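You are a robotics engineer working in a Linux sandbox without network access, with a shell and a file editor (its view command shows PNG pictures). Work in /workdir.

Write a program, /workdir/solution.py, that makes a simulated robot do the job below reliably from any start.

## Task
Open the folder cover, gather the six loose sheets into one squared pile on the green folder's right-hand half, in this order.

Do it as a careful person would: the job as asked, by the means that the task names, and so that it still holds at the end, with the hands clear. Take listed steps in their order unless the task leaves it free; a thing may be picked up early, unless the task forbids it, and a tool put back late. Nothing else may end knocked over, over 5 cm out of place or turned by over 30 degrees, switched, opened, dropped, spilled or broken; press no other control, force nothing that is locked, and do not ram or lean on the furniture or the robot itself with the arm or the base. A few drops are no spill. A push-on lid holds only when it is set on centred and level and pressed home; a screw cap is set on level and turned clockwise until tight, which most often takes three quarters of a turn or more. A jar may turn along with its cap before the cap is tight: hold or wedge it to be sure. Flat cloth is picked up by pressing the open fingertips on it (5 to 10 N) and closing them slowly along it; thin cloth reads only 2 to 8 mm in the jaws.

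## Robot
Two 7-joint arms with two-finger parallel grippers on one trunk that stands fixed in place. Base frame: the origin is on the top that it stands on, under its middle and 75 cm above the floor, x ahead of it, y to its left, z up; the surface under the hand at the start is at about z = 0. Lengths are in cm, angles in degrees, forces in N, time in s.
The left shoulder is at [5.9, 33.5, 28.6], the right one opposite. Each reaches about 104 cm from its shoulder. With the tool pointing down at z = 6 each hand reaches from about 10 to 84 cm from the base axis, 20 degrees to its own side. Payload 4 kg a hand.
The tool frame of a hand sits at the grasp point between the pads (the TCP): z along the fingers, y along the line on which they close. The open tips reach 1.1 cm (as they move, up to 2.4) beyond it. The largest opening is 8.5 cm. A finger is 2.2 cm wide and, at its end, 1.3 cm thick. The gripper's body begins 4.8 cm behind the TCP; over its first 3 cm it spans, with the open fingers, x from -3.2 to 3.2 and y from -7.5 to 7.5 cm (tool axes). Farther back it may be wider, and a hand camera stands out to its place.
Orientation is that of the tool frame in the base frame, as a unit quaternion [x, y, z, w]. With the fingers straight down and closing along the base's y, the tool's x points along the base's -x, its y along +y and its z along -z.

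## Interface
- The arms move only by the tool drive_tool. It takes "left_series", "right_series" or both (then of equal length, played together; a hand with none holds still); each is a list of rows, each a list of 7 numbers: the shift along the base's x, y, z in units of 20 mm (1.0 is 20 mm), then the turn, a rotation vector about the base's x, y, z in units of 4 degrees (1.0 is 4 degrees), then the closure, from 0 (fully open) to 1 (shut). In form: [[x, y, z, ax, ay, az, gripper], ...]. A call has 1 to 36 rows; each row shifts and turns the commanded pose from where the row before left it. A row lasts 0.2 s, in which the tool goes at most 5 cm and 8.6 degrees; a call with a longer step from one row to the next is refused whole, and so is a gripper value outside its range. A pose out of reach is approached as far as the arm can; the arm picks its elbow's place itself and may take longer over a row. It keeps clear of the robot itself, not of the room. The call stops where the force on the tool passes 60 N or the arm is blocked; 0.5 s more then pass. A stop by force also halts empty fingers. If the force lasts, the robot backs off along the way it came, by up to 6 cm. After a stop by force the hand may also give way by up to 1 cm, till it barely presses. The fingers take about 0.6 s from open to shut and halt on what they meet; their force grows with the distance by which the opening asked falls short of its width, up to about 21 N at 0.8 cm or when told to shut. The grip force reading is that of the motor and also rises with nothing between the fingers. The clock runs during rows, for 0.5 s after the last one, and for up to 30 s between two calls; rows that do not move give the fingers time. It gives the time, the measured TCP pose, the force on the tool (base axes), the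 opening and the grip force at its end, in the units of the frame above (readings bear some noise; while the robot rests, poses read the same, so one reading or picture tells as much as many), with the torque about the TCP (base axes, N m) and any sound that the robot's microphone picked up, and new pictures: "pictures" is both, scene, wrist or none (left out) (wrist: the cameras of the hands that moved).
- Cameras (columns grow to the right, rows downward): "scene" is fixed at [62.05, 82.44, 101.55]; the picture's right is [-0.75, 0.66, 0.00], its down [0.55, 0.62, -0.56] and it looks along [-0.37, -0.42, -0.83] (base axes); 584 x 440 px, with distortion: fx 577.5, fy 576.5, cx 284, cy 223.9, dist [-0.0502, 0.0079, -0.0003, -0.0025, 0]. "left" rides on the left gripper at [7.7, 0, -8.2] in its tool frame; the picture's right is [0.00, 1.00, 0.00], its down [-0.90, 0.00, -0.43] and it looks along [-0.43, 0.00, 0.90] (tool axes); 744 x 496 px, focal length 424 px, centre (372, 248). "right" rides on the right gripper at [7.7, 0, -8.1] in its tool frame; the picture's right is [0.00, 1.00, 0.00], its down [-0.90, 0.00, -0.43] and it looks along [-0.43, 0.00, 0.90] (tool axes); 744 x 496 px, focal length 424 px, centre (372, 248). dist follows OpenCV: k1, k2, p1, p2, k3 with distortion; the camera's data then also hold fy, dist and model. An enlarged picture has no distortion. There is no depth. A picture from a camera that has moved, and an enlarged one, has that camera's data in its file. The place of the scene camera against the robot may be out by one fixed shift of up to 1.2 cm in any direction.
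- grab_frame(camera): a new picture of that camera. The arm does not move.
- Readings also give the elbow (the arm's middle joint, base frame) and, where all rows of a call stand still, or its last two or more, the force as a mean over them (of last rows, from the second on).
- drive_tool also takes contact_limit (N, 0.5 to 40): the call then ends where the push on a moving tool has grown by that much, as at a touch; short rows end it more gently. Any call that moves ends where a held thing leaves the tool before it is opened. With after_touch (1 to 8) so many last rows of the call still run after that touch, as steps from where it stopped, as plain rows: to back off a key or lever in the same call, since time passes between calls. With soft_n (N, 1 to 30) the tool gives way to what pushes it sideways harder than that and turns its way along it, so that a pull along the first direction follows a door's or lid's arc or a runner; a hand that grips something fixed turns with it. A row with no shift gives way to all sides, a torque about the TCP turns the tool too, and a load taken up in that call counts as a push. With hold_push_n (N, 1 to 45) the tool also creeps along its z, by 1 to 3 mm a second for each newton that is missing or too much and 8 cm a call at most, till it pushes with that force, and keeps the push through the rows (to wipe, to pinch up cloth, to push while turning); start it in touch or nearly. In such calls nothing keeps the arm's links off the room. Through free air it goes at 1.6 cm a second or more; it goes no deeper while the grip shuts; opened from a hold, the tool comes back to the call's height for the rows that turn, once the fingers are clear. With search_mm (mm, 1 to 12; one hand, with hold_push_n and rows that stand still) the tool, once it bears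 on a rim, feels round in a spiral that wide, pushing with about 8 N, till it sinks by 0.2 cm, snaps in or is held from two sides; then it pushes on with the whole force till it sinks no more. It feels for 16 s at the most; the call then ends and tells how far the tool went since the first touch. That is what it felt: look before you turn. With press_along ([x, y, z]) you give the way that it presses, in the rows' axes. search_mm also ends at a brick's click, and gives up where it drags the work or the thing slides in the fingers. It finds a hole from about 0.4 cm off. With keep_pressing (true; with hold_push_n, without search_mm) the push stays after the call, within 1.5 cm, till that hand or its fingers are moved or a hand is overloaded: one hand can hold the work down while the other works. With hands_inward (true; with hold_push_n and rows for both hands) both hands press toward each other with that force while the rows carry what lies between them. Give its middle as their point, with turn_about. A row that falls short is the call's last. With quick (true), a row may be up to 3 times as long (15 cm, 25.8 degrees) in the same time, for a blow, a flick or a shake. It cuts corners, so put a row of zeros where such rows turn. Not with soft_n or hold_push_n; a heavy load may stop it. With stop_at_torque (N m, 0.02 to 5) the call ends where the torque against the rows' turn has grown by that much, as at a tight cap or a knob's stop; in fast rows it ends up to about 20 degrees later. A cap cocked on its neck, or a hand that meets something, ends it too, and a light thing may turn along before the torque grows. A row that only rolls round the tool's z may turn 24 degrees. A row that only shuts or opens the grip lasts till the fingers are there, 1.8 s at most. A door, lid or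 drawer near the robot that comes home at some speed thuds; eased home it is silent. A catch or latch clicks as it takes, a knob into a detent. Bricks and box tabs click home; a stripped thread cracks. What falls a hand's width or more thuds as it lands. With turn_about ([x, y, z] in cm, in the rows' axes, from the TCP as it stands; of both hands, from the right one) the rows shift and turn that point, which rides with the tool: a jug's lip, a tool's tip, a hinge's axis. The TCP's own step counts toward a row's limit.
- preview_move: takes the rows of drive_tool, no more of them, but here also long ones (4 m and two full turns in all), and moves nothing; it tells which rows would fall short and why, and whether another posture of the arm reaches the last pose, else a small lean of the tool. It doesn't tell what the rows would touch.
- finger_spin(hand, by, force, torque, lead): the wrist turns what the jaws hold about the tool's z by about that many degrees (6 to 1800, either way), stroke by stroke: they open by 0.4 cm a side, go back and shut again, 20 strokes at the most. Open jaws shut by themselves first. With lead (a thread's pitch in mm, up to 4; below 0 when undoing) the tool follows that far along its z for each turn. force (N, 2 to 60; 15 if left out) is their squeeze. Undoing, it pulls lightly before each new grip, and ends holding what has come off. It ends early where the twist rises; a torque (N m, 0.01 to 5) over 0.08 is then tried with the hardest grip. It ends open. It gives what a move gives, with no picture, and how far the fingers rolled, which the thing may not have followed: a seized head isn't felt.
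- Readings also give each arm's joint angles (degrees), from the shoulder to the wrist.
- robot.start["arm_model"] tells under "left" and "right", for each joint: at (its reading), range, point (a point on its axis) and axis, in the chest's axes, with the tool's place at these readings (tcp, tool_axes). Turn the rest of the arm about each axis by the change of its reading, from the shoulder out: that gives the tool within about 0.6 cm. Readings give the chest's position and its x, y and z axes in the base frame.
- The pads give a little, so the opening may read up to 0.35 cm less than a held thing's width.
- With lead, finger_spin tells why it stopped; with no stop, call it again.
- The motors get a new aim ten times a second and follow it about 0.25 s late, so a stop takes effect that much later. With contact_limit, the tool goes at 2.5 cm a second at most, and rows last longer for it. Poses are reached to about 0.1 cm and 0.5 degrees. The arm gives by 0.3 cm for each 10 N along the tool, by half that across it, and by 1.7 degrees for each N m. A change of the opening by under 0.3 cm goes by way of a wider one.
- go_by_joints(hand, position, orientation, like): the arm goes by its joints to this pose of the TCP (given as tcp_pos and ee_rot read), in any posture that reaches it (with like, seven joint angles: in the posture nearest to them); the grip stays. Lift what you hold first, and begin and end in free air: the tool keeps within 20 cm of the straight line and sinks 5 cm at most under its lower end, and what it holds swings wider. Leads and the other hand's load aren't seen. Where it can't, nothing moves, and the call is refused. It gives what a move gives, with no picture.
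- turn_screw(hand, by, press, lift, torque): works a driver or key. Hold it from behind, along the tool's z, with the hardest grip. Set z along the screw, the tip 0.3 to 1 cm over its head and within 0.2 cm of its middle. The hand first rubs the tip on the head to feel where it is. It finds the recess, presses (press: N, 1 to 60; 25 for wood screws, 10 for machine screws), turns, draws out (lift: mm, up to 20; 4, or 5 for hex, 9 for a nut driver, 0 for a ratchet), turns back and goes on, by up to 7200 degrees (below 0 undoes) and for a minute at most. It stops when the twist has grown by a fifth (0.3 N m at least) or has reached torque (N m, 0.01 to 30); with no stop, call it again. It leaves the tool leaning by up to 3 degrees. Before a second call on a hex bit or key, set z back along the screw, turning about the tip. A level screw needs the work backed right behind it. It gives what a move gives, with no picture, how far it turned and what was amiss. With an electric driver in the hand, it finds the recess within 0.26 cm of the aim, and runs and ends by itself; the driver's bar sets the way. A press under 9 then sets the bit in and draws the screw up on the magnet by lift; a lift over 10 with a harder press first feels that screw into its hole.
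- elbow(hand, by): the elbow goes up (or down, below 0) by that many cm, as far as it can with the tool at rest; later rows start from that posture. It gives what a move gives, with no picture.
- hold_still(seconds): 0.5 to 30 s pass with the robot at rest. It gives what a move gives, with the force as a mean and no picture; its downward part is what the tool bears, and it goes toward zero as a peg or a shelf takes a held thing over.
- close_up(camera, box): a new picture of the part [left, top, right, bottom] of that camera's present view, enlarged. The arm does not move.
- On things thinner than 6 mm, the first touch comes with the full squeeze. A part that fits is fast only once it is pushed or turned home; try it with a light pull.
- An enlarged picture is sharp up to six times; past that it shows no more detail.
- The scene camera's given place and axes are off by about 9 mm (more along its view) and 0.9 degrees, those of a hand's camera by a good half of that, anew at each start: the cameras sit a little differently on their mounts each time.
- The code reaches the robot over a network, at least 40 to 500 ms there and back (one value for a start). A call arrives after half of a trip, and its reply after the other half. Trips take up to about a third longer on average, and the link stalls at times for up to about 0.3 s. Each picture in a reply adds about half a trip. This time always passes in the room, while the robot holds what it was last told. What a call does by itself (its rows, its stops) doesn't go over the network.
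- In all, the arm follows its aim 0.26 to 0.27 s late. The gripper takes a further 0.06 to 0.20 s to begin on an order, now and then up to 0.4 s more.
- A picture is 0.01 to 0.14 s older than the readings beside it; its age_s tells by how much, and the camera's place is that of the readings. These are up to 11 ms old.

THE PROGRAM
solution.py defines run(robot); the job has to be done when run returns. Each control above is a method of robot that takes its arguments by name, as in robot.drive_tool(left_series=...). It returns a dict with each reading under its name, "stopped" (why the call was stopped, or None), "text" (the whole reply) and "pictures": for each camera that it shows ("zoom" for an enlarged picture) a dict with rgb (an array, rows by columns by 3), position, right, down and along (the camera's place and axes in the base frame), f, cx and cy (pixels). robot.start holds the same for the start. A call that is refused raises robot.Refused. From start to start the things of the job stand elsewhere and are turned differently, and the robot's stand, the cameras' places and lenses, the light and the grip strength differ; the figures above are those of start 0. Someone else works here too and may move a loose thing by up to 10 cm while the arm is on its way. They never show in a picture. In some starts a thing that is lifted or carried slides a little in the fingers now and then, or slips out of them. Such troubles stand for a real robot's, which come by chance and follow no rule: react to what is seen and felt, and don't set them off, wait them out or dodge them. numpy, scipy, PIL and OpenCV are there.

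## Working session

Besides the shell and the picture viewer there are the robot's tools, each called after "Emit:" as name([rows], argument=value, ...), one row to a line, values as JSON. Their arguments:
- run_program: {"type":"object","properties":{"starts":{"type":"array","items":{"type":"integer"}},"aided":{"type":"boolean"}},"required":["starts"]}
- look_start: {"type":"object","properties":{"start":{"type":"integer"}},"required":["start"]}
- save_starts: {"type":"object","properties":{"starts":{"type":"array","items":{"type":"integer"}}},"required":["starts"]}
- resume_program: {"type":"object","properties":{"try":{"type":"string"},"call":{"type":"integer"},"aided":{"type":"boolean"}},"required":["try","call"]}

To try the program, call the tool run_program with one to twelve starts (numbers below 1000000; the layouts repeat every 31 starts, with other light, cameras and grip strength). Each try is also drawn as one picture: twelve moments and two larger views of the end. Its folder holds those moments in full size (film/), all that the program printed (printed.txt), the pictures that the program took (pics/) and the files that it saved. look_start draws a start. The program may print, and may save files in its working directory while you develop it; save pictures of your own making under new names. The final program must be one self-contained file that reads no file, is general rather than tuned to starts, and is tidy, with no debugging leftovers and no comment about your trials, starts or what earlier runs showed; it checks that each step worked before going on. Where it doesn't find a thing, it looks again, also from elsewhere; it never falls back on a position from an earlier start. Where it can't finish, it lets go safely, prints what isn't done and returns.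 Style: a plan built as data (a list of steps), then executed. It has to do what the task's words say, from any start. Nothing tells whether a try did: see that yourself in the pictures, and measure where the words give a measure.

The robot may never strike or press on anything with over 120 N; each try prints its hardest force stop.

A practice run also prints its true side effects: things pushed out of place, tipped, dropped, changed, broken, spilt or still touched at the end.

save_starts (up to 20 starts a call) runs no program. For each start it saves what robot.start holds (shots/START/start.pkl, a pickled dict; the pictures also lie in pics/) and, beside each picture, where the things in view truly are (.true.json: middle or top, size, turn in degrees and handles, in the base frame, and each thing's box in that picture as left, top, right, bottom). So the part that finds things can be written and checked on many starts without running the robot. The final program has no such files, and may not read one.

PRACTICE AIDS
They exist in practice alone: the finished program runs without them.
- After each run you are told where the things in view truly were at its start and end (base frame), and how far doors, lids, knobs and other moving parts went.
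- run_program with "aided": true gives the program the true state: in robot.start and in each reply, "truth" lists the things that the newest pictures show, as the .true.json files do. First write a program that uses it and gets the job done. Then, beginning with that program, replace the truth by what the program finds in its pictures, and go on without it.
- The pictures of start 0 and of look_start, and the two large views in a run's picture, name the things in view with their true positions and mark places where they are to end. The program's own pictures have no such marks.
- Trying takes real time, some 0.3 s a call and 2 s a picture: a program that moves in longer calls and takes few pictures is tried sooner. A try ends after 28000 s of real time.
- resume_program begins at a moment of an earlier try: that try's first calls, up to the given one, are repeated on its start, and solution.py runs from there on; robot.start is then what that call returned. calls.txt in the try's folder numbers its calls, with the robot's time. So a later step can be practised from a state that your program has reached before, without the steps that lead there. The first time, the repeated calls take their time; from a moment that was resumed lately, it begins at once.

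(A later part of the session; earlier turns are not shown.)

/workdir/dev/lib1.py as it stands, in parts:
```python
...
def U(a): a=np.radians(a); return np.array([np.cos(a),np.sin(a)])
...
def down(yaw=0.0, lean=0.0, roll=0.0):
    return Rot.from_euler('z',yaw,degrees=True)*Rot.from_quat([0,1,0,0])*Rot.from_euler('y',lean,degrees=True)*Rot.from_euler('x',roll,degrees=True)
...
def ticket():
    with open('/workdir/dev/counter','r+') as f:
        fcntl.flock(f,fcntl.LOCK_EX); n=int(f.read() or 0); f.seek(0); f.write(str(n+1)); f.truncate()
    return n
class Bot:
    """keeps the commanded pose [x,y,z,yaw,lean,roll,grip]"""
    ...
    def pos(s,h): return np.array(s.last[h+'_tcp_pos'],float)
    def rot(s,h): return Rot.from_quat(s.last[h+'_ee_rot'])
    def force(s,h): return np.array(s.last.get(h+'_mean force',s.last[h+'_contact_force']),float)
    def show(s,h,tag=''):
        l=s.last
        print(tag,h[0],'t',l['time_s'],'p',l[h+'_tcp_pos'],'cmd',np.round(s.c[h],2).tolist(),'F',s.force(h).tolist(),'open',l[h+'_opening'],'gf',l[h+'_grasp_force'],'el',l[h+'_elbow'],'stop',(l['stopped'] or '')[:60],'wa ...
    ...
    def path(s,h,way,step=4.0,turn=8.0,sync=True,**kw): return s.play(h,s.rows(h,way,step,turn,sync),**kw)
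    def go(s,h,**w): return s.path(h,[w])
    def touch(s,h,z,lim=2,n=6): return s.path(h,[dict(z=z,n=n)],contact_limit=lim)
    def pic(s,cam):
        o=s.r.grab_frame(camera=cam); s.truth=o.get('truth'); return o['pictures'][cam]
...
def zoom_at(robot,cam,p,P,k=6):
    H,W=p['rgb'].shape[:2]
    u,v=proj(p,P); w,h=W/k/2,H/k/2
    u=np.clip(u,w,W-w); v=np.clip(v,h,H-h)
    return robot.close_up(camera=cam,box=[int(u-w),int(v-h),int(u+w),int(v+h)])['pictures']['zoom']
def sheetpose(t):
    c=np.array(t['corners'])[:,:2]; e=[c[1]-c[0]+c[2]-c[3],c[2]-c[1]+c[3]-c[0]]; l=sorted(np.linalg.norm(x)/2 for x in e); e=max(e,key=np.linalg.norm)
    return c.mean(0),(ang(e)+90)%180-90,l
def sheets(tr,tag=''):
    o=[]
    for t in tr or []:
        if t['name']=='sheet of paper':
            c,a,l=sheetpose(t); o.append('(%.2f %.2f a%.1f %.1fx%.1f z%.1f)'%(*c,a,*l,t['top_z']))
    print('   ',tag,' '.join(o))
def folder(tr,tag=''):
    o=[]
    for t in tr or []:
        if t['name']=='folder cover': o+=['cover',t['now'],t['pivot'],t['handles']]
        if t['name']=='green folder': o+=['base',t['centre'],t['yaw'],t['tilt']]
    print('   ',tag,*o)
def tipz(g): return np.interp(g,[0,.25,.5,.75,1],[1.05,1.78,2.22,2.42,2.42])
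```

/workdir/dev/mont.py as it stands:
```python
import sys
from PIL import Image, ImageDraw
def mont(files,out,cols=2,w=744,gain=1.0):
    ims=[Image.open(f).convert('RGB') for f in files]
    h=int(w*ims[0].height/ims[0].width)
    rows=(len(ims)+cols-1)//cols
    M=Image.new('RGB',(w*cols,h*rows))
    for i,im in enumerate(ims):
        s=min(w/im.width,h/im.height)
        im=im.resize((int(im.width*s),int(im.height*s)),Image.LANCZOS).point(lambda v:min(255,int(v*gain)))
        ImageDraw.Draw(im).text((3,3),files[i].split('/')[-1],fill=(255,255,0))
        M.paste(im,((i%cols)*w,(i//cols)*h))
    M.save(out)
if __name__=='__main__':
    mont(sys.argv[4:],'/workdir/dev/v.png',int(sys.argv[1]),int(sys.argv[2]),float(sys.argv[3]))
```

View /workdir/dev/v.png

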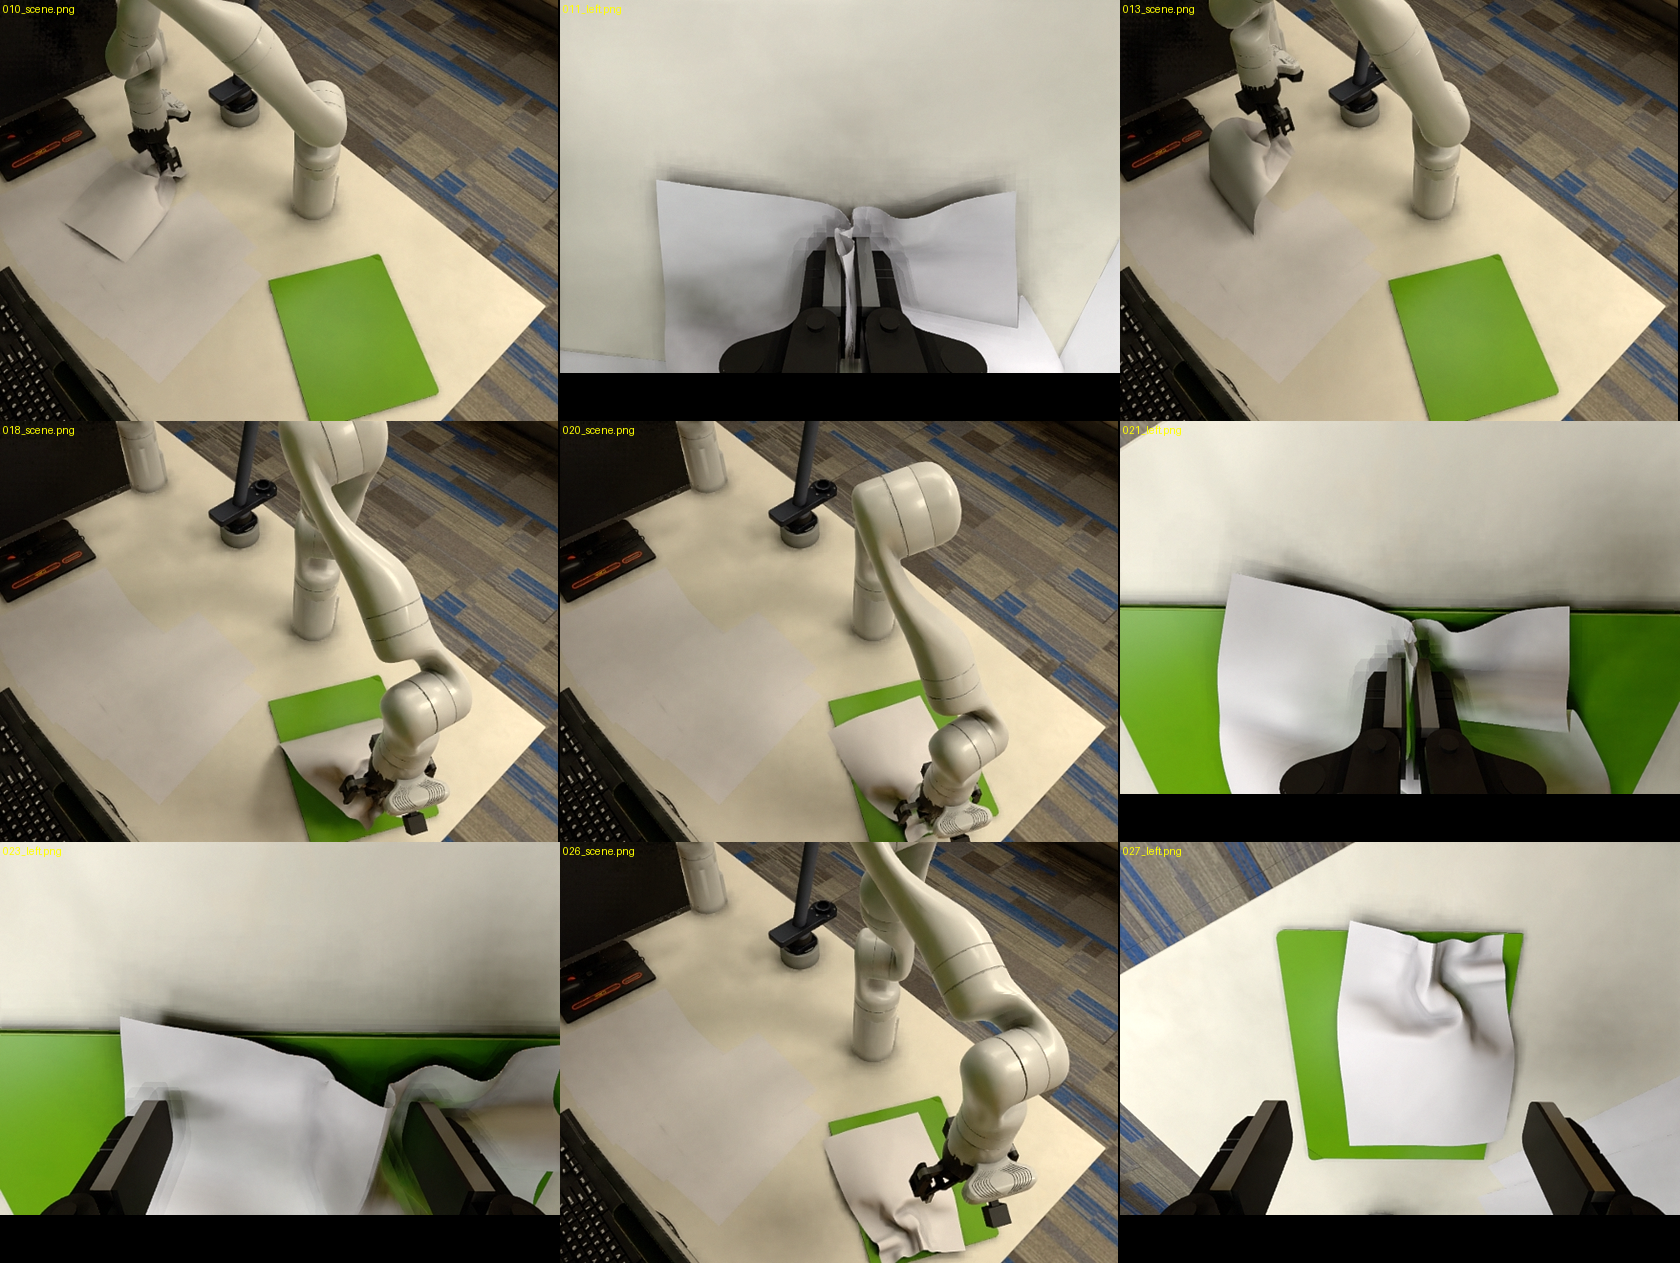

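```bash
cd /workdir && cat >> dev/lib1.py <<'E'
import builtins
_LOG=[None]
def print(*a,**k):
    if _LOG[0] is None: builtins.print(*a,**k)
    else:
        with open(_LOG[0],'a') as f: builtins.print(*a,**k,file=f)
def begin():
    k=ticket(); builtins.print('exp',k); _LOG[0]='/workdir/dev/log%d.txt'%k; open(_LOG[0],'w').close(); return k
def gap(g): return float(np.interp(g,[0,.25,.5,.75,1],[8.53,6.51,4.39,2.24,0.0]))
def toe(P,na,tilt,g,side=1,**k):
    """waypoint that puts the inner tip edge of the outer finger at P; na = outward direction (deg)"""
    yaw=na-90*side; R=down(yaw,0,tilt*side)
    return dict(p=np.asarray(P,float)-R.apply([0,side*gap(g)/2,tipz(g)]),yaw=yaw,roll=tilt*side,lean=0,g=g,**k)
def park(b): b.go('right',p=[25,-10,52])
_path=Bot.path
def _p2(s,h,way,step=4.0,turn=8.0,sync=None,**kw):
    if sync is None: sync=getattr(s,'dirty',{}).get(h,False)
    o=_path(s,h,way,step,turn,sync,**kw)
    if not hasattr(s,'dirty'): s.dirty={}
    s.dirty[h]=bool(o['stopped']) or 'hold_push_n' in kw
    return o
Bot.path=_p2
def drag(b,h,p,yaw,d,f=3):
    b.go(h,p=[*p,6],yaw=yaw,g=0,roll=0,lean=0); b.go(h,z=1.8); b.touch(h,0.5,n=3)
    b.path(h,[dict(n=1),dict(d=[*d,0],n=max(3,int(np.linalg.norm(d))))],hold_push_n=f); b.go(h,z=5)
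E
cat > solution.py <<'E'
exec(open('/workdir/dev/lib1.py').read())
def geom(b,robot):
    h='left'; park(b)
    b.go(h,p=[20,15,20],yaw=-180)
    for t in (0,5,10,20,30,45,60,70):
        b.path(h,[toe([17,14,2.5],-90,t,0)]); b.touch(h,b.c[h][2]-3.5,lim=1.5,n=10); b.path(h,[dict(n=3)])
        P=b.pos(h)+b.rot(h).apply([0,b.last['left_opening']/2,1.05]); print('tilt',t,'toe z %.2f'%P[2],b.force(h),b.last['left_opening'],b.last['left_elbow'])
        b.go(h,d=[0,0,2])
    b.go(h,z=20,roll=0); b.go(h,p=[35,20,20],yaw=-90,g=0)
    b.go('right',p=[35,2,22],yaw=-270); b.go('right',p=[35,6,20],lean=-45); p=b.pic('right')
    zoom_at(robot,'right',p,[39.5,20,20],5)
def cover(b,robot):
    h='left'; n=U(154); E=np.array([11.7,65.8])
    b.path(h,[toe([*(E+n*1.0),10],154,8,0)]); b.path(h,[toe([*(E+n*1.0),1],154,8,0)]); b.touch(h,b.c[h][2]-1.5,lim=1.5); b.show(h,'touch')
    b.go(h,d=[0,0,0.05]); b.pic(h)
    b.go(h,d=[*(-n*1.2),0],n=6); b.show(h); b.pic(h); folder(b.truth)
    P=b.pos(h)+b.rot(h).apply([0,8.53/2,1.05]); print(P)
    for k in range(1,7):
        a=np.radians(k*2.5)
        b.path(h,[toe(P+[*(-n*(24*(1-np.cos(a))+0.15*k)),24*np.sin(a)],154,8+k*5,0,n=3)]); b.show(h); b.pic(h); folder(b.truth)
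def arch(b,robot,gs=(0.5,0.7)):
    h='left'; park(b)
    b.go(h,p=[25,24,25],yaw=-180)
    drag(b,h,[25.5,2.3],-177.5,[-8,-0.35])
    for g in gs:
        b.pic('scene'); sheets(b.truth,'before')
        c=[sheetpose(t) for t in b.truth if t['name'].startswith('sheet')][-1]
        b.go(h,p=[*c[0],5],yaw=c[1],g=0); b.go(h,z=1.8); b.touch(h,0.5,n=3)
        b.path(h,[dict(n=1),dict(g=0.35,n=6)],hold_push_n=2); b.show(h,'arched')
        b.go(h,g=g,d=[0,0,0.6],n=5); b.pic(h); b.go(h,d=[0,0,10],n=8); b.show(h); b.pic('scene'); sheets(b.truth,'lifted'); b.pic(h)
        b.go(h,z=3.0,n=8); b.go(h,g=0,z=2,n=8); b.go(h,z=15); b.pic(h); b.pic('scene'); sheets(b.truth,'after %.2f'%g)
def scoop(b,robot):
    h='left'; park(b); n=U(182.5); E=np.array([23.05,2.15])
    b.go(h,p=[25,24,25],yaw=-180)
    b.path(h,[toe([*(E+n*1.0),6],182.5,2,0,-1)]); b.path(h,[toe([*(E+n*1.0),1],182.5,2,0,-1)]); b.touch(h,b.c[h][2]-1.5,lim=1.5); b.show(h,'touch')
    b.path(h,[dict(n=1),dict(d=[*(-n*1.5),0],n=6)],hold_push_n=1.5); b.show(h); b.pic(h); sheets(b.truth)
    P=b.pos(h)+b.rot(h).apply([0,-8.53/2,1.05]); print(P)
    for k in range(1,6):
        b.path(h,[toe(P+[*(-n*(0.4*k)),0.4*k],182.5,2+k*8,0,-1,n=3)]); b.show(h); b.pic(h); sheets(b.truth)
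def jmode(b,robot):
    h='left'; park(b); n=U(182.5); E=np.array([23.05,2.15])
    b.go(h,p=[25,24,25],yaw=-180)
    b.path(h,[toe([*(E+n*0.5),6],182.5,0,0,-1)]); b.path(h,[toe([*(E+n*0.5),1],182.5,0,0,-1)]); b.touch(h,b.c[h][2]-1.5,lim=1.5); b.show(h,'touch')
    for g in (0.08,0.16,0.3,0.45):
        b.path(h,[dict(n=1),dict(g=g,n=3)],hold_push_n=4); b.show(h); b.pic(h); sheets(b.truth)
    P=b.pos(h)+b.rot(h).apply([0,-gap(g)/2,tipz(g)]); print(P)
    for k in range(1,4):
        b.path(h,[toe(P+[*(-n*(0.6*k)),0.5*k],182.5,k*15,g,-1,n=3)]); b.show(h); b.pic(h); sheets(b.truth)
def run(robot):
    b=Bot(robot); k=begin()
    [geom,cover,arch,scoop,jmode][k](b,robot)
E
echo -n 0 > dev/counter
```

```text
(no output)
```

Emit:
run_program(starts=[0,31,62,93,124], aided=true)

```text
start 0: the program ran to its end; ended at 73 s after 40 calls; force stops 0; side effects: none; picture: runs/008_start0/film.png
truly, at the start (base frame, cm): folder cover middle [22.9, 60.3, 0.4], turned to -0.3 degrees (shut 0.0, open 180.0); sheet of paper middle [42.8, 31.5, 0.0]; sheet of paper middle [46.6, 16.7, 0.0]; sheet of paper middle [47.9, -4.7, 0.0]; sheet of paper middle [48.2, 5.4, 0.1]; sheet of paper middle [38.0, 23.5, 0.1]; sheet of paper middle [37.9, 2.8, 0.1]; green folder middle [22.3, 60.6, 0.3], turned 154.0 degrees; right monitor screen middle [42.0, -24.8, 25.2], turned to 1.6 degrees (shut 0.0, open 12.0); right monitor dimmer key middle [24.7, -21.9, 11.8], slid to -0.0 (shut 0.0, open 0.2); right monitor brighter key middle [22.5, -21.8, 11.7], slid to -0.0 (shut 0.0, open 0.2); right monitor power key middle [19.9, -21.7, 11.6], slid to -0.0 (shut 0.0, open 0.2); left monitor screen middle [63.6, 65.4, 25.3], turned to 0.0 degrees (shut 0.0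, open 12.0)
truly, at the end (base frame, cm): folder cover middle [22.9, 60.3, 0.4], turned to -0.3 degrees (shut 0.0, open 180.0); sheet of paper middle [42.8, 31.5, 0.0]; sheet of paper middle [46.6, 16.7, 0.0]; sheet of paper middle [47.9, -4.7, 0.0]; sheet of paper middle [48.2, 5.4, 0.1]; sheet of paper middle [38.0, 23.5, 0.1]; sheet of paper middle [37.9, 2.8, 0.1]; green folder middle [22.3, 60.6, 0.3], turned 154.0 degrees; right monitor screen middle [42.0, -24.8, 25.2], turned to 1.6 degrees (shut 0.0, open 12.0); right mouse cord middle [37.0, -26.4, 1.3]; right monitor middle [43.2, -26.9, 17.3], turned 177.0 degrees; keypad dot key middle [70.1, 9.4, 4.1], slid to -0.0 (shut 0.0, open 0.3); right mouse right button middle [49.4, -26.3, 3.3], slid to -0.0 (shut 0.0, open 0.1); keypad zero key middle [70.1, 12.2, 4.1], slid to -0.0 (shut 0.0, open 0.3); left monitor power key middle [62.6, 42.7, 12.5], slid to -0.0 (shut 0.0, open 0.2); keypad enter key middle [71.0, 7.5, 3.9], slid to -0.0 (shut 0.0, open 0.3)
truly, parts that move: folder cover turns from 0 (shut) to 180 (open) degrees: -0.3 at the start, -0.3 to -0.3 on the way, -0.3 at the end; right monitor screen turns from 0 (shut) to 12 (open) degrees: 1.6 at the start, 1.6 to 1.6 on the way, 1.6 at the end; right monitor dimmer key slides from 0 (shut) to 2 (open) mm: -0 at the start, -0 to -0 on the way, -0 at the end; right monitor brighter key slides from 0 (shut) to 2 (open) mm: -0 at the start, -0 to -0 on the way, -0 at the end; right monitor power key slides from 0 (shut) to 2 (open) mm: -0 at the start, -0 to -0 on the way, -0 at the end; left monitor screen turns from 0 (shut) to 12 (open) degrees: 0 at the start, 0 to 0 on the way, 0 at the end; left monitor power key slides from 0 (shut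) to 2 (open) mm: -0 at the start, -0 to -0 on the way, -0 at the end; left monitor brighter key slides from 0 (shut) to 2 (open) mm: -0 at the start, -0 to -0 on the way, -0 at the end
exp 0

start 31: the program ran to its end; ended at 25 s after 17 calls; force stops 0; side effects: none; picture: runs/008_start31/film.png
truly, at the start (base frame, cm): folder cover middle [22.9, 60.3, 0.4], turned to -0.3 degrees (shut 0.0, open 180.0); sheet of paper middle [42.8, 31.5, 0.0]; sheet of paper middle [46.6, 16.7, 0.0]; sheet of paper middle [47.9, -4.7, 0.0]; sheet of paper middle [48.2, 5.4, 0.1]; sheet of paper middle [38.0, 23.5, 0.1]; sheet of paper middle [37.9, 2.8, 0.1]; green folder middle [22.3, 60.6, 0.3], turned 154.0 degrees; right monitor screen middle [42.0, -24.8, 25.2], turned to 1.6 degrees (shut 0.0, open 12.0); right monitor dimmer key middle [24.7, -21.9, 11.8], slid to -0.0 (shut 0.0, open 0.2); right monitor brighter key middle [22.5, -21.8, 11.7], slid to -0.0 (shut 0.0, open 0.2); right monitor power key middle [19.9, -21.7, 11.6], slid to -0.0 (shut 0.0, open 0.2)
truly, at the end (base frame, cm): folder cover middle [22.9, 60.3, 0.4], turned to -0.3 degrees (shut 0.0, open 180.0); sheet of paper middle [42.8, 31.5, 0.0]; sheet of paper middle [46.6, 16.7, 0.0]; sheet of paper middle [47.9, -4.7, 0.0]; sheet of paper middle [48.2, 5.4, 0.1]; sheet of paper middle [38.0, 23.5, 0.1]; sheet of paper middle [38.5, 2.8, 0.1]; green folder middle [22.3, 60.6, 0.3], turned 154.0 degrees; right monitor dimmer key middle [24.7, -21.9, 11.8], slid to -0.0 (shut 0.0, open 0.2); right monitor brighter key middle [22.5, -21.8, 11.7], slid to -0.0 (shut 0.0, open 0.2); right monitor power key middle [19.9, -21.7, 11.6], slid to -0.0 (shut 0.0, open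 0.2); paper clip middle [45.3, -21.2, 1.2], turned 177.0 degrees; right mouse cord middle [37.0, -26.4, 1.3]; mouse cord plug middle [42.8, -28.8, 1.5], turned -4.0 degrees; right monitor screen middle [42.0, -24.8, 25.2], turned to 1.6 degrees (shut 0.0, open 12.0); right mouse right button middle [49.4, -26.3, 3.3], slid to -0.0 (shut 0.0, open 0.1)
truly, parts that move: folder cover turns from 0 (shut) to 180 (open) degrees: -0.3 at the start, -0.3 to -0.3 on the way, -0.3 at the end; right monitor screen turns from 0 (shut) to 12 (open) degrees: 1.6 at the start, 1.6 to 1.6 on the way, 1.6 at the end; right monitor dimmer key slides from 0 (shut) to 2 (open) mm: -0 at the start, -0 to -0 on the way, -0 at the end; right monitor brighter key slides from 0 (shut) to 2 (open) mm: -0 at the start, -0 to -0 on the way, -0 at the end; right monitor power key slides from 0 (shut) to 2 (open) mm: -0 at the start, -0 to -0 on the way, -0 at the end; left monitor power key slides from 0 (shut) to 2 (open) mm: -0 at the start, -0 to -0 on the way, -0 at the end; left monitor brighter key slides from 0 (shut) to 2 (open) mm: -0 at the start, -0 to -0 on the way, -0 at the end; right mouse right button slides from 0 (shut) to 1 (open) mm: -0 at the start, -0 to -0 on the way, -0 at the end
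exp 3

start 62: the program ran to its end; ended at 24 s after 19 calls; force stops 0; side effects: none; picture: runs/008_start62/film.png
truly, at the start (base frame, cm): folder cover middle [22.9, 60.3, 0.4], turned to -0.3 degrees (shut 0.0, open 180.0); sheet of paper middle [42.8, 31.5, 0.0]; sheet of paper middle [46.6, 16.7, 0.0]; sheet of paper middle [47.9, -4.7, 0.0]; sheet of paper middle [48.2, 5.4, 0.1]; sheet of paper middle [38.0, 23.5, 0.1]; sheet of paper middle [37.9, 2.8, 0.1]; green folder middle [22.3, 60.6, 0.3], turned 154.0 degrees; right monitor screen middle [42.0, -24.8, 25.2], turned to 1.6 degrees (shut 0.0, open 12.0); right monitor dimmer key middle [24.7, -21.9, 11.8], slid to -0.0 (shut 0.0, open 0.2); right monitor brighter key middle [22.5, -21.8, 11.7], slid to -0.0 (shut 0.0, open 0.2)
truly, at the end (base frame, cm): folder cover middle [22.9, 60.3, 0.4], turned to -0.3 degrees (shut 0.0, open 180.0); sheet of paper middle [42.8, 31.5, 0.0]; sheet of paper middle [46.6, 16.7, 0.0]; sheet of paper middle [47.9, -4.7, 0.0]; sheet of paper middle [48.2, 5.4, 0.1]; sheet of paper middle [38.0, 23.5, 0.1]; sheet of paper middle [40.3, 2.9, 0.2]; green folder middle [22.3, 60.6, 0.3], turned 154.0 degrees; right monitor dimmer key middle [24.7, -21.9, 11.8], slid to -0.0 (shut 0.0, open 0.2); right monitor brighter key middle [22.5, -21.8, 11.7], slid to -0.0 (shut 0.0, open 0.2); right monitor power key middle [19.9, -21.7, 11.6], slid to -0.0 (shut 0.0, open 0.2); paper clip middle [45.3, -21.2, 1.2], turned 177.0 degrees; right mouse cord middle [37.0, -26.4, 1.3]; right monitor screen middle [42.0, -24.8, 25.2], turned to 1.6 degrees (shut 0.0, open 12.0); mouse cord plug middle [42.8, -28.9, 1.5], turned -4.0 degrees; right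 mouse right button middle [49.4, -26.3, 3.3], slid to -0.0 (shut 0.0, open 0.1)
truly, parts that move: folder cover turns from 0 (shut) to 180 (open) degrees: -0.3 at the start, -0.3 to -0.3 on the way, -0.3 at the end; right monitor screen turns from 0 (shut) to 12 (open) degrees: 1.6 at the start, 1.6 to 1.6 on the way, 1.6 at the end; right monitor dimmer key slides from 0 (shut) to 2 (open) mm: -0 at the start, -0 to -0 on the way, -0 at the end; right monitor brighter key slides from 0 (shut) to 2 (open) mm: -0 at the start, -0 to -0 on the way, -0 at the end; left monitor power key slides from 0 (shut) to 2 (open) mm: -0 at the start, -0 to -0 on the way, -0 at the end; left monitor brighter key slides from 0 (shut) to 2 (open) mm: -0 at the start, -0 to -0 on the way, -0 at the end; right mouse right button slides from 0 (shut) to 1 (open) mm: -0 at the start, -0 to -0 on the way, -0 at the end; right mouse wheel turns from 0 (shut) to 360 (open) degrees: 0 at the start, 0 to 0 on the way, 0 at the end
exp 4

start 93: the program ran to its end; ended at 59 s after 37 calls; force stops 0; side effects: none; picture: runs/008_start93/film.png
truly, at the start (base frame, cm): folder cover middle [22.9, 60.3, 0.4], turned to -0.3 degrees (shut 0.0, open 180.0); sheet of paper middle [42.8, 31.5, 0.0]; sheet of paper middle [46.6, 16.7, 0.0]; sheet of paper middle [47.9, -4.7, 0.0]; sheet of paper middle [48.2, 5.4, 0.1]; sheet of paper middle [38.0, 23.5, 0.1]; sheet of paper middle [37.9, 2.8, 0.1]; green folder middle [22.3, 60.6, 0.3], turned 154.0 degrees; right monitor screen middle [42.0, -24.8, 25.2], turned to 1.6 degrees (shut 0.0, open 12.0); right monitor dimmer key middle [24.7, -21.9, 11.8], slid to -0.0 (shut 0.0, open 0.2); right monitor brighter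 key middle [22.5, -21.8, 11.7], slid to -0.0 (shut 0.0, open 0.2); right monitor power key middle [19.9, -21.7, 11.6], slid to -0.0 (shut 0.0, open 0.2)
truly, at the end (base frame, cm): folder cover middle [22.9, 60.3, 0.4], turned to -0.3 degrees (shut 0.0, open 180.0); sheet of paper middle [42.8, 31.4, 0.0]; sheet of paper middle [46.5, 16.6, 0.0]; sheet of paper middle [47.8, -4.8, 0.0]; sheet of paper middle [48.1, 5.3, 0.1]; sheet of paper middle [38.0, 23.4, 0.1]; sheet of paper middle [30.0, 2.5, 1.2]; green folder middle [22.3, 60.6, 0.3], turned 154.0 degrees; right monitor dimmer key middle [24.7, -21.9, 11.8], slid to -0.0 (shut 0.0, open 0.2); right monitor brighter key middle [22.5, -21.8, 11.7], slid to -0.0 (shut 0.0, open 0.2); right monitor power key middle [19.9, -21.7, 11.6], slid to -0.0 (shut 0.0, open 0.2); paper clip middle [45.3, -21.2, 1.2], turned 177.0 degrees; right monitor screen middle [42.0, -24.8, 25.2], turned to 1.6 degrees (shut 0.0, open 12.0); right mouse cord middle [37.0, -26.4, 1.3]; right monitor middle [43.2, -26.9, 17.3], turned 177.0 degrees; mouse cord plug middle [42.8, -28.9, 1.5], turned -4.0 degrees
truly, parts that move: folder cover turns from 0 (shut) to 180 (open) degrees: -0.3 at the start, -0.3 to -0.3 on the way, -0.3 at the end; right monitor screen turns from 0 (shut) to 12 (open) degrees: 1.6 at the start, 1.6 to 1.6 on the way, 1.6 at the end; right monitor dimmer key slides from 0 (shut) to 2 (open) mm: -0 at the start, -0 to -0 on the way, -0 at the end; right monitor brighter key slides from 0 (shut) to 2 (open) mm: -0 at the start, -0 to -0 on the way, -0 at the end; right monitor power key slides from 0 (shut) to 2 (open) mm: -0 at the start, -0 to -0 on the way, -0 at the end; left monitor power key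 slides from 0 (shut) to 2 (open) mm: -0 at the start, -0 to -0 on the way, -0 at the end; right mouse right button slides from 0 (shut) to 1 (open) mm: -0 at the start, -0 to -0 on the way, -0 at the end; right mouse wheel turns from 0 (shut) to 360 (open) degrees: 0 at the start, 0 to 0 on the way, 0 at the end
exp 2

start 124: the program ran to its end; ended at 17 s after 19 calls; force stops 0; side effects: none; picture: runs/008_start124/film.png
truly, at the start (base frame, cm): folder cover middle [22.9, 60.3, 0.4], turned to -0.3 degrees (shut 0.0, open 180.0); sheet of paper middle [42.8, 31.5, 0.0]; sheet of paper middle [46.6, 16.7, 0.0]; sheet of paper middle [47.9, -4.7, 0.0]; sheet of paper middle [48.2, 5.4, 0.1]; sheet of paper middle [38.0, 23.5, 0.1]; sheet of paper middle [37.9, 2.8, 0.1]; green folder middle [22.3, 60.6, 0.3], turned 154.0 degrees; right monitor screen middle [42.0, -24.8, 25.2], turned to 1.6 degrees (shut 0.0, open 12.0); left monitor screen middle [63.5, 65.4, 25.3], turned to 0.0 degrees (shut 0.0, open 12.0); left monitor dimmer key middle [62.3, 47.5, 12.5], slid to -0.0 (shut 0.0, open 0.2); left monitor brighter key middle [62.4, 45.3, 12.5], slid to -0.0 (shut 0.0, open 0.2); left monitor power key middle [62.6, 42.7, 12.5], slid to -0.0 (shut 0.0, open 0.2)
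truly, at the end (base frame, cm): folder cover middle [23.5, 60.1, 0.4], turned to -0.3 degrees (shut 0.0, open 180.0); sheet of paper middle [42.8, 31.5, 0.0]; sheet of paper middle [46.6, 16.7, 0.0]; sheet of paper middle [47.9, -4.7, 0.0]; sheet of paper middle [48.2, 5.4, 0.1]; sheet of paper middle [38.0, 23.5, 0.1]; sheet of paper middle [37.9, 2.8, 0.1]; green folder middle [22.9, 60.3, 0.3], turned 154.0 degrees; right monitor screen middle [42.0, -24.8, 25.2], turned to 1.6 degrees (shut 0.0, open 12.0)
truly, parts that move: folder cover turns from 0 (shut) to 180 (open) degrees: -0.3 at the start, -0.3 to -0.3 on the way, -0.3 at the end; right monitor screen turns from 0 (shut) to 12 (open) degrees: 1.6 at the start, 1.6 to 1.6 on the way, 1.6 at the end; left monitor screen turns from 0 (shut) to 12 (open) degrees: 0 at the start, 0 to 0 on the way, 0 at the end; left monitor dimmer key slides from 0 (shut) to 2 (open) mm: -0 at the start, -0 to -0 on the way, -0 at the end; left monitor brighter key slides from 0 (shut) to 2 (open) mm: -0 at the start, -0 to -0 on the way, -0 at the end; left monitor power key slides from 0 (shut) to 2 (open) mm: -0 at the start, -0 to -0 on the way, -0 at the end; folder cover turns from 0 (shut) to 180 (open) degrees: -0.3 at the start, -0.3 to -0.3 on the way, -0.3 at the end
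exp 1
```

```bash
cd /workdir; cat > dev/lg.sh <<'E'
#!/bin/bash
# compact log view: keeps only the last sheet of each truth line
sed -E 's/ el \[[^]]*\]//; s/ wall [0-9]+//; s/stopped in row ([0-9]+).*/row\1/; s/(\([^)]*\) )+(\([^)]*\))$/\2/; s/ cmd \[[^]]*\]//' /workdir/dev/log$1.txt
E
chmod +x dev/lg.sh; for k in 0 1 2 3 4; do echo "--$k"; dev/lg.sh $k; done; python3 dev/mont.py 3 500 1.4 $(ls runs/008_start0/pics/*zoom.png) $(ls runs/008_start93/pics/*left.png | tail -n +2) $(ls runs/008_start93/pics/*scene.png | sed -n '3p;6p')
```

```text
--0
tilt 0 toe z 8.16 [ 0.14 -0.1  -0.11] 8.53 [35.78, 35.26, 58.39]
tilt 5 toe z 8.02 [ 0.08  0.18 -0.24] 8.53 [35.89, 32.57, 58.18]
tilt 10 toe z 7.97 [ 0.1  -0.02 -0.13] 8.53 [35.98, 30.28, 58.2]
tilt 20 toe z 8.09 [ 0.16  0.18 -0.06] 8.53 [36.17, 24.49, 56.61]
tilt 30 toe z 7.96 [ 0.11  0.15 -0.27] 8.53 [36.09, 19.73, 54.55]
tilt 45 toe z 7.91 [-0.06  0.19  0.09] 8.53 [35.47, 12.79, 50.61]
tilt 60 toe z 8.12 [ 0.    0.08 -0.02] 8.53 [32.76, 6.7, 47.29]
tilt 70 toe z 7.90 [-0.07  0.03 -0.01] 8.53 [29.33, 2.83, 45.75]
--1
touch l t 6.1 p [14.47, 64.51, 1.81] F [0.9, 0.0, -0.2] open 8.54 gf 0.5 stop row5
 l t 8.8 p [15.47, 63.83, 1.77] F [-0.4, 0.2, -0.7] open 8.54 gf 0.0 stop 
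     cover -0.3 [33.9, 54.9, 0.3] [[12.2, 65.6, 0.4]] base [22.9, 60.3, 0.3] 154.0 0
[11.80529051 65.62436538  0.14430562]
 l t 10.2 p [15.45, 63.74, 3.2] F [-0.2, -0.4, 1.0] open 8.54 gf 0.1 stop 
     cover -0.3 [33.9, 54.9, 0.3] [[12.3, 65.5, 0.4]] base [22.9, 60.3, 0.3] 154.0 0
 l t 11.5 p [15.58, 63.79, 4.51] F [0.0, 0.1, 0.3] open 8.54 gf 0.0 stop 
     cover -0.3 [33.9, 54.9, 0.3] [[12.3, 65.5, 0.4]] base [22.9, 60.3, 0.3] 154.0 0
 l t 12.9 p [15.62, 63.72, 5.91] F [-0.6, 0.5, 1.1] open 8.54 gf 0.1 stop 
     cover -0.3 [33.9, 54.9, 0.3] [[12.3, 65.5, 0.4]] base [22.9, 60.3, 0.3] 154.0 0
 l t 14.2 p [15.76, 63.64, 7.32] F [-0.4, 0.5, -0.1] open 8.54 gf 0.1 stop 
     cover -0.3 [33.9, 54.9, 0.3] [[12.3, 65.5, 0.4]] base [22.9, 60.3, 0.3] 154.0 0
 l t 15.6 p [15.77, 63.63, 8.44] F [-1.3, 0.3, -0.2] open 8.54 gf 0.0 stop 
     cover -0.3 [33.9, 54.9, 0.3] [[12.3, 65.5, 0.4]] base [22.9, 60.3, 0.3] 154.0 0
 l t 16.9 p [15.81, 63.6, 9.66] F [1.1, -0.3, 0.9] open 8.54 gf 0.0 stop 
     cover -0.3 [33.9, 54.9, 0.3] [[12.3, 65.5, 0.4]] base [22.9, 60.3, 0.3] 154.0 0
--2
    before (29.97 2.35 a2.5 21.0x29.7 z0.2)
arched l t 27.7 p [30.16, 2.29, 2.13] F [0.22, 0.21, 5.65] open 5.44 gf 1.1 stop 
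 l t 32.2 p [30.08, 2.37, 12.83] F [-0.5, 0.3, -0.3] open 4.06 gf 0.0 stop 
    lifted (27.93 1.75 a1.8 16.8x25.7 z18.3)
    after 0.50 (30.00 2.03 a0.1 20.9x29.3 z1.9)
    before (30.00 2.03 a0.1 20.9x29.3 z1.9)
arched l t 46.6 p [29.92, 1.9, 2.14] F [0.13, 0.21, 6.98] open 5.4 gf 1.2 stop 
 l t 51.1 p [30.13, 1.94, 12.47] F [0.1, -0.4, 0.4] open 2.33 gf 0.4 stop 
    lifted (31.85 2.30 a-3.4 18.0x23.3 z18.6)
    after 0.70 (30.00 2.70 a-0.8 20.6x28.0 z3.7)
--3
touch l t 14.3 p [26.35, 2.4, 1.24] F [-0.1, 0.0, 0.4] open 8.53 gf 0.2 stop row6
 l t 16.4 p [27.89, 2.44, 1.26] F [-1.7, -1.1, 3.8] open 8.53 gf 0.0 stop 
     (38.42 2.85 a2.5 21.0x29.7 z0.2)
[23.66675397  2.2626136   0.06607705]
 l t 18.0 p [28.05, 2.39, 2.3] F [-0.8, -1.0, -0.2] open 8.53 gf 0.0 stop 
     (38.50 2.85 a2.5 21.0x29.7 z0.2)
 l t 19.6 p [28.07, 2.45, 3.15] F [0.4, -0.4, 0.5] open 8.53 gf 0.1 stop 
     (38.50 2.85 a2.5 21.0x29.7 z0.2)
 l t 21.1 p [28.2, 2.51, 4.14] F [0.8, -0.3, 0.9] open 8.53 gf 0.0 stop 
     (38.50 2.85 a2.5 21.0x29.7 z0.2)
 l t 22.7 p [28.14, 2.62, 4.41] F [0.6, -0.5, -0.4] open 8.53 gf 0.1 stop 
     (38.50 2.85 a2.5 21.0x29.7 z0.2)
 l t 24.3 p [28.13, 2.57, 4.43] F [0.3, -0.7, -0.4] open 8.53 gf 0.1 stop 
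     (38.50 2.85 a2.5 21.0x29.7 z0.2)
--4
touch l t 13.3 p [26.85, 2.37, 1.2] F [-1.2, 0.0, 0.8] open 8.5 gf 0.0 stop row5
 l t 14.8 p [26.82, 2.36, 1.43] F [-0.18, 0.18, 6.84] open 7.87 gf 2.6 stop 
     (37.70 2.75 a2.5 21.0x29.7 z0.5)
 l t 16.3 p [26.95, 2.38, 1.55] F [0.59, -0.19, 6.6] open 7.16 gf 2.5 stop 
     (37.38 2.70 a2.3 20.9x29.7 z1.1)
 l t 18.0 p [26.96, 2.32, 1.95] F [1.11, -0.04, 6.88] open 5.98 gf 2.0 stop 
     (37.45 2.68 a2.5 21.0x28.5 z2.0)
 l t 20.1 p [26.91, 2.27, 2.32] F [0.52, -0.38, 6.11] open 4.71 gf 2.1 stop 
     (37.00 2.62 a2.8 20.8x28.0 z2.6)
[24.49093225  2.13976082  0.20571005]
 l t 21.3 p [26.73, 2.45, 3.14] F [-0.5, 0.3, 0.4] open 4.68 gf 0.1 stop 
     (37.42 2.70 a2.2 20.7x28.1 z3.1)
 l t 22.7 p [26.56, 2.43, 3.96] F [0.9, 0.1, 0.2] open 4.68 gf 0.1 stop 
     (40.30 2.88 a2.4 21.0x29.7 z0.5)
 l t 23.6 p [26.57, 2.42, 3.96] F [-0.6, 0.2, 0.6] open 4.68 gf 0.0 stop 
     (40.30 2.88 a2.4 21.0x29.7 z0.5)
```

View /workdir/dev/v.png

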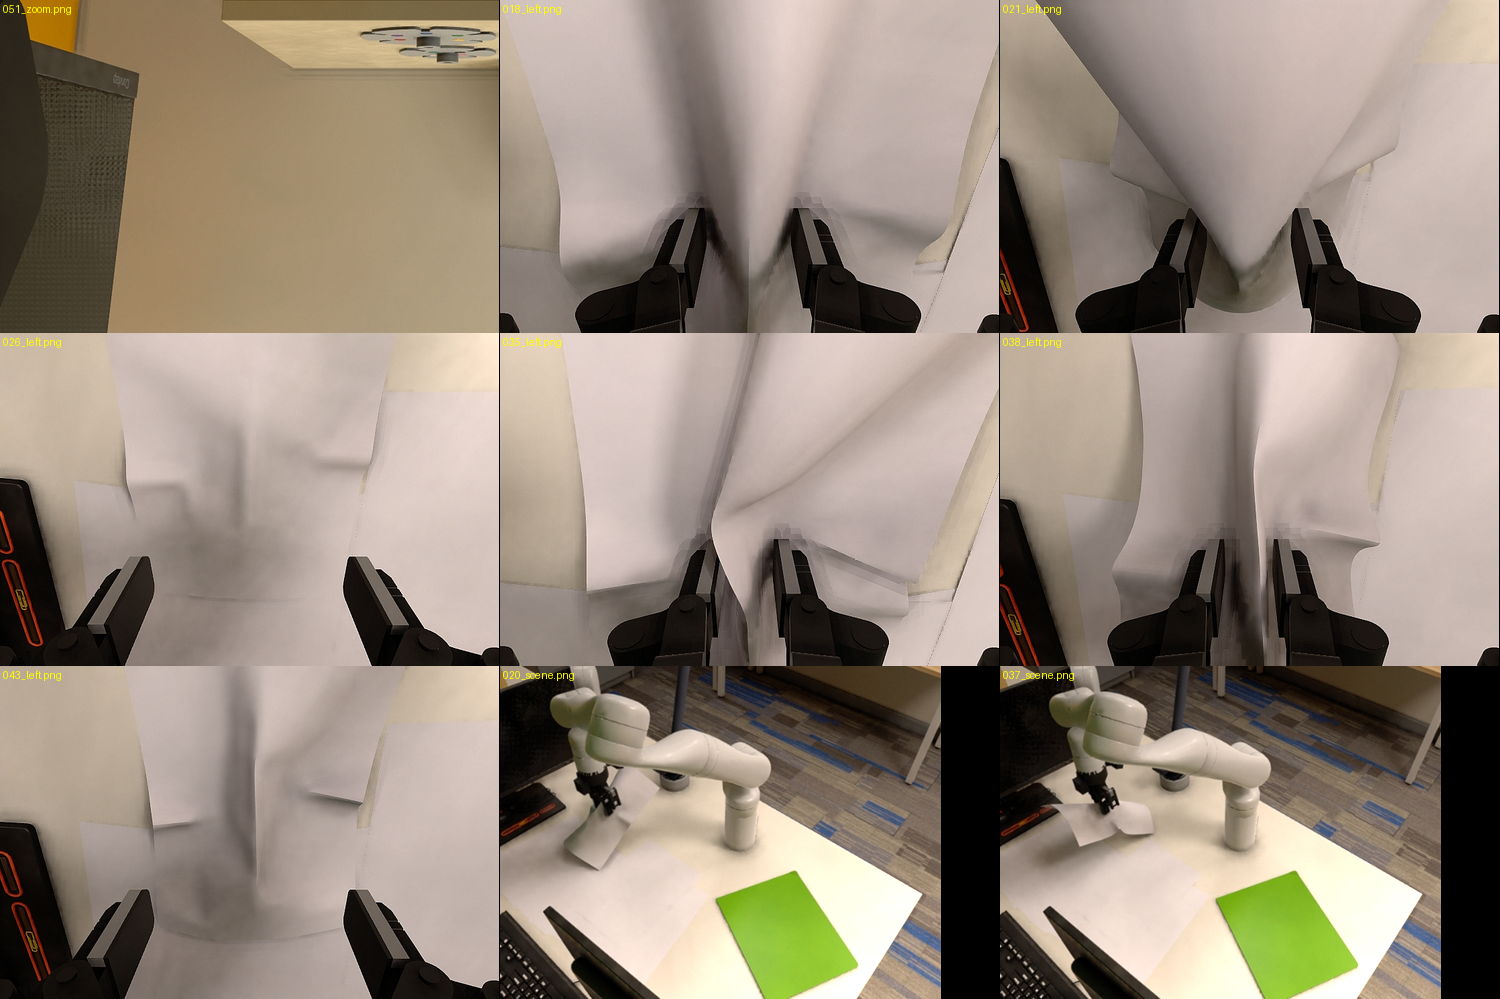

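```bash
cd /workdir && cat >> dev/lib1.py <<'E'
def _p3(s,h,way,step=4.0,turn=8.0,sync=None,**kw):
    o=_p2(s,h,way,step,turn,sync,**kw)
    e=np.linalg.norm(s.pos(h)-s.c[h][:3]); r=np.degrees((s.rot(h)*down(*s.c[h][3:6]).inv()).magnitude())
    if not s.dirty[h] and (e>0.7 or r>3):
        print('SHORT',h,round(e,1),round(r,1),s.pos(h),s.c[h].round(1),[l for l in o['text'].split('\n') if ': [' not in l and 'opening' not in l and 'grasp' not in l and 'time_s' not in l]); s.dirty[h]=True
    return o
Bot.path=_p3
def fence(b,h,p,na,dist,f=2,yawflip=False,speed=1.0):
    """open fingers side by side at p, push along -na by dist"""
    b.go(h,p=[*p,5],yaw=na+(180 if yawflip else 0),g=0,roll=0,lean=0); b.go(h,z=1.7); b.touch(h,0.5,n=3)
    b.path(h,[dict(n=1),dict(d=[*(-U(na)*dist),0],n=max(3,int(dist/speed)))],hold_push_n=f); b.show(h,'fence'); b.go(h,d=[*(U(na)*0.5),0.3]); b.go(h,z=5)
def allcorners(tr): return np.array([t['corners'] for t in tr if t['name']=='sheet of paper'])
E
cat > solution.py <<'E'
exec(open('/workdir/dev/lib1.py').read())
def geom(b,robot):
    h='left'; park(b)
    b.go(h,p=[40,55,30],yaw=-90); b.go(h,p=[47,58,15],yaw=-180)
    for t in (0,5,10,20,30,45,60,70):
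        b.path(h,[toe([48,60,3],-180,t,0)]); b.touch(h,b.c[h][2]-3.5,lim=1.5,n=10); b.path(h,[dict(n=3)])
        P=b.pos(h)+b.rot(h).apply([0,b.last['left_opening']/2,1.05]); print('tilt',t,'toe z %.2f'%P[2],b.force(h),b.last['left_opening'],b.last['left_elbow'])
        b.go(h,d=[0,0,2])
    b.go(h,z=20,roll=0); b.go(h,p=[40,30,20],yaw=-90,g=0)
    b.go('right',p=[32,8,24],yaw=-270); b.go('right',p=[40,20,20],lean=-40); p=b.pic('right')
    zoom_at(robot,'right',p,[44.5,30,20],4)
def cover(b,robot):
    h='left'; n=U(154); E=np.array([11.7,65.8])
    b.path(h,[toe([*(E+n*1.0),10],154,12,0)]); b.path(h,[toe([*(E+n*1.0),1],154,12,0)]); b.touch(h,b.c[h][2]-1.5,lim=1.5); b.show(h,'touch')
    b.go(h,d=[0,0,0.03]); 
    P=b.pos(h)+b.rot(h).apply([0,8.53/2,1.05]); print(P)
    b.path(h,[dict(d=[*(-n*0.8),0],n=4),dict(d=[*(-n*1.5),1.0],n=8)]); b.show(h); b.pic(h); folder(b.truth)
    P=b.pos(h)+b.rot(h).apply([0,8.53/2,1.05]); print(P)
    for k in range(1,5):
        b.path(h,[toe(P+[*(-n*(0.4*k)),1.0*k],154,12+k*5,0,n=3)]); b.show(h); b.pic(h); folder(b.truth)
def movefolder(b,robot):
    h='left'
    b.go(h,p=[22.3,60.6,8],yaw=-60); b.go(h,z=2.2); b.touch(h,0.5)
    b.path(h,[dict(n=1),dict(d=[6,6,0],yaw=-110,n=14)],hold_push_n=5); b.show(h); b.go(h,z=20); b.pic(h); folder(b.truth)
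def sweep(b,robot):
    h='left'; park(b)
    b.go(h,p=[35,20,30],yaw=-180); b.go(h,p=[45,-9,15],yaw=-277)
    drag(b,h,[46,-10.5],-277,[0,5]); b.pic('scene'); sheets(b.truth)
    fence(b,h,[44,-13],-90,14,yawflip=True); b.pic('scene'); sheets(b.truth)
    fence(b,h,[44,45],90,20); b.pic('scene'); sheets(b.truth)
    for it in range(2):
        C=allcorners(b.truth); x=C[:,:,0].mean()
        fence(b,h,[x,C[:,:,1].min()-1.5],-90,C[:,:,1].mean(1).max()-10.5-C[:,:,1].min()+0.5,yawflip=True); b.pic('scene'); sheets(b.truth)
        C=allcorners(b.truth); x=C[:,:,0].mean()
        fence(b,h,[x,C[:,:,1].max()+1.5],90,C[:,:,1].max()-C[:,:,1].mean(1).min()-10.5+0.5); b.pic('scene'); sheets(b.truth)
    b.go(h,z=25); b.pic(h)
def run(robot):
    b=Bot(robot); k=begin()
    [geom,cover,movefolder,sweep][k](b,robot)
E
echo -n 0 > dev/counter
```

```text
(no output)
```

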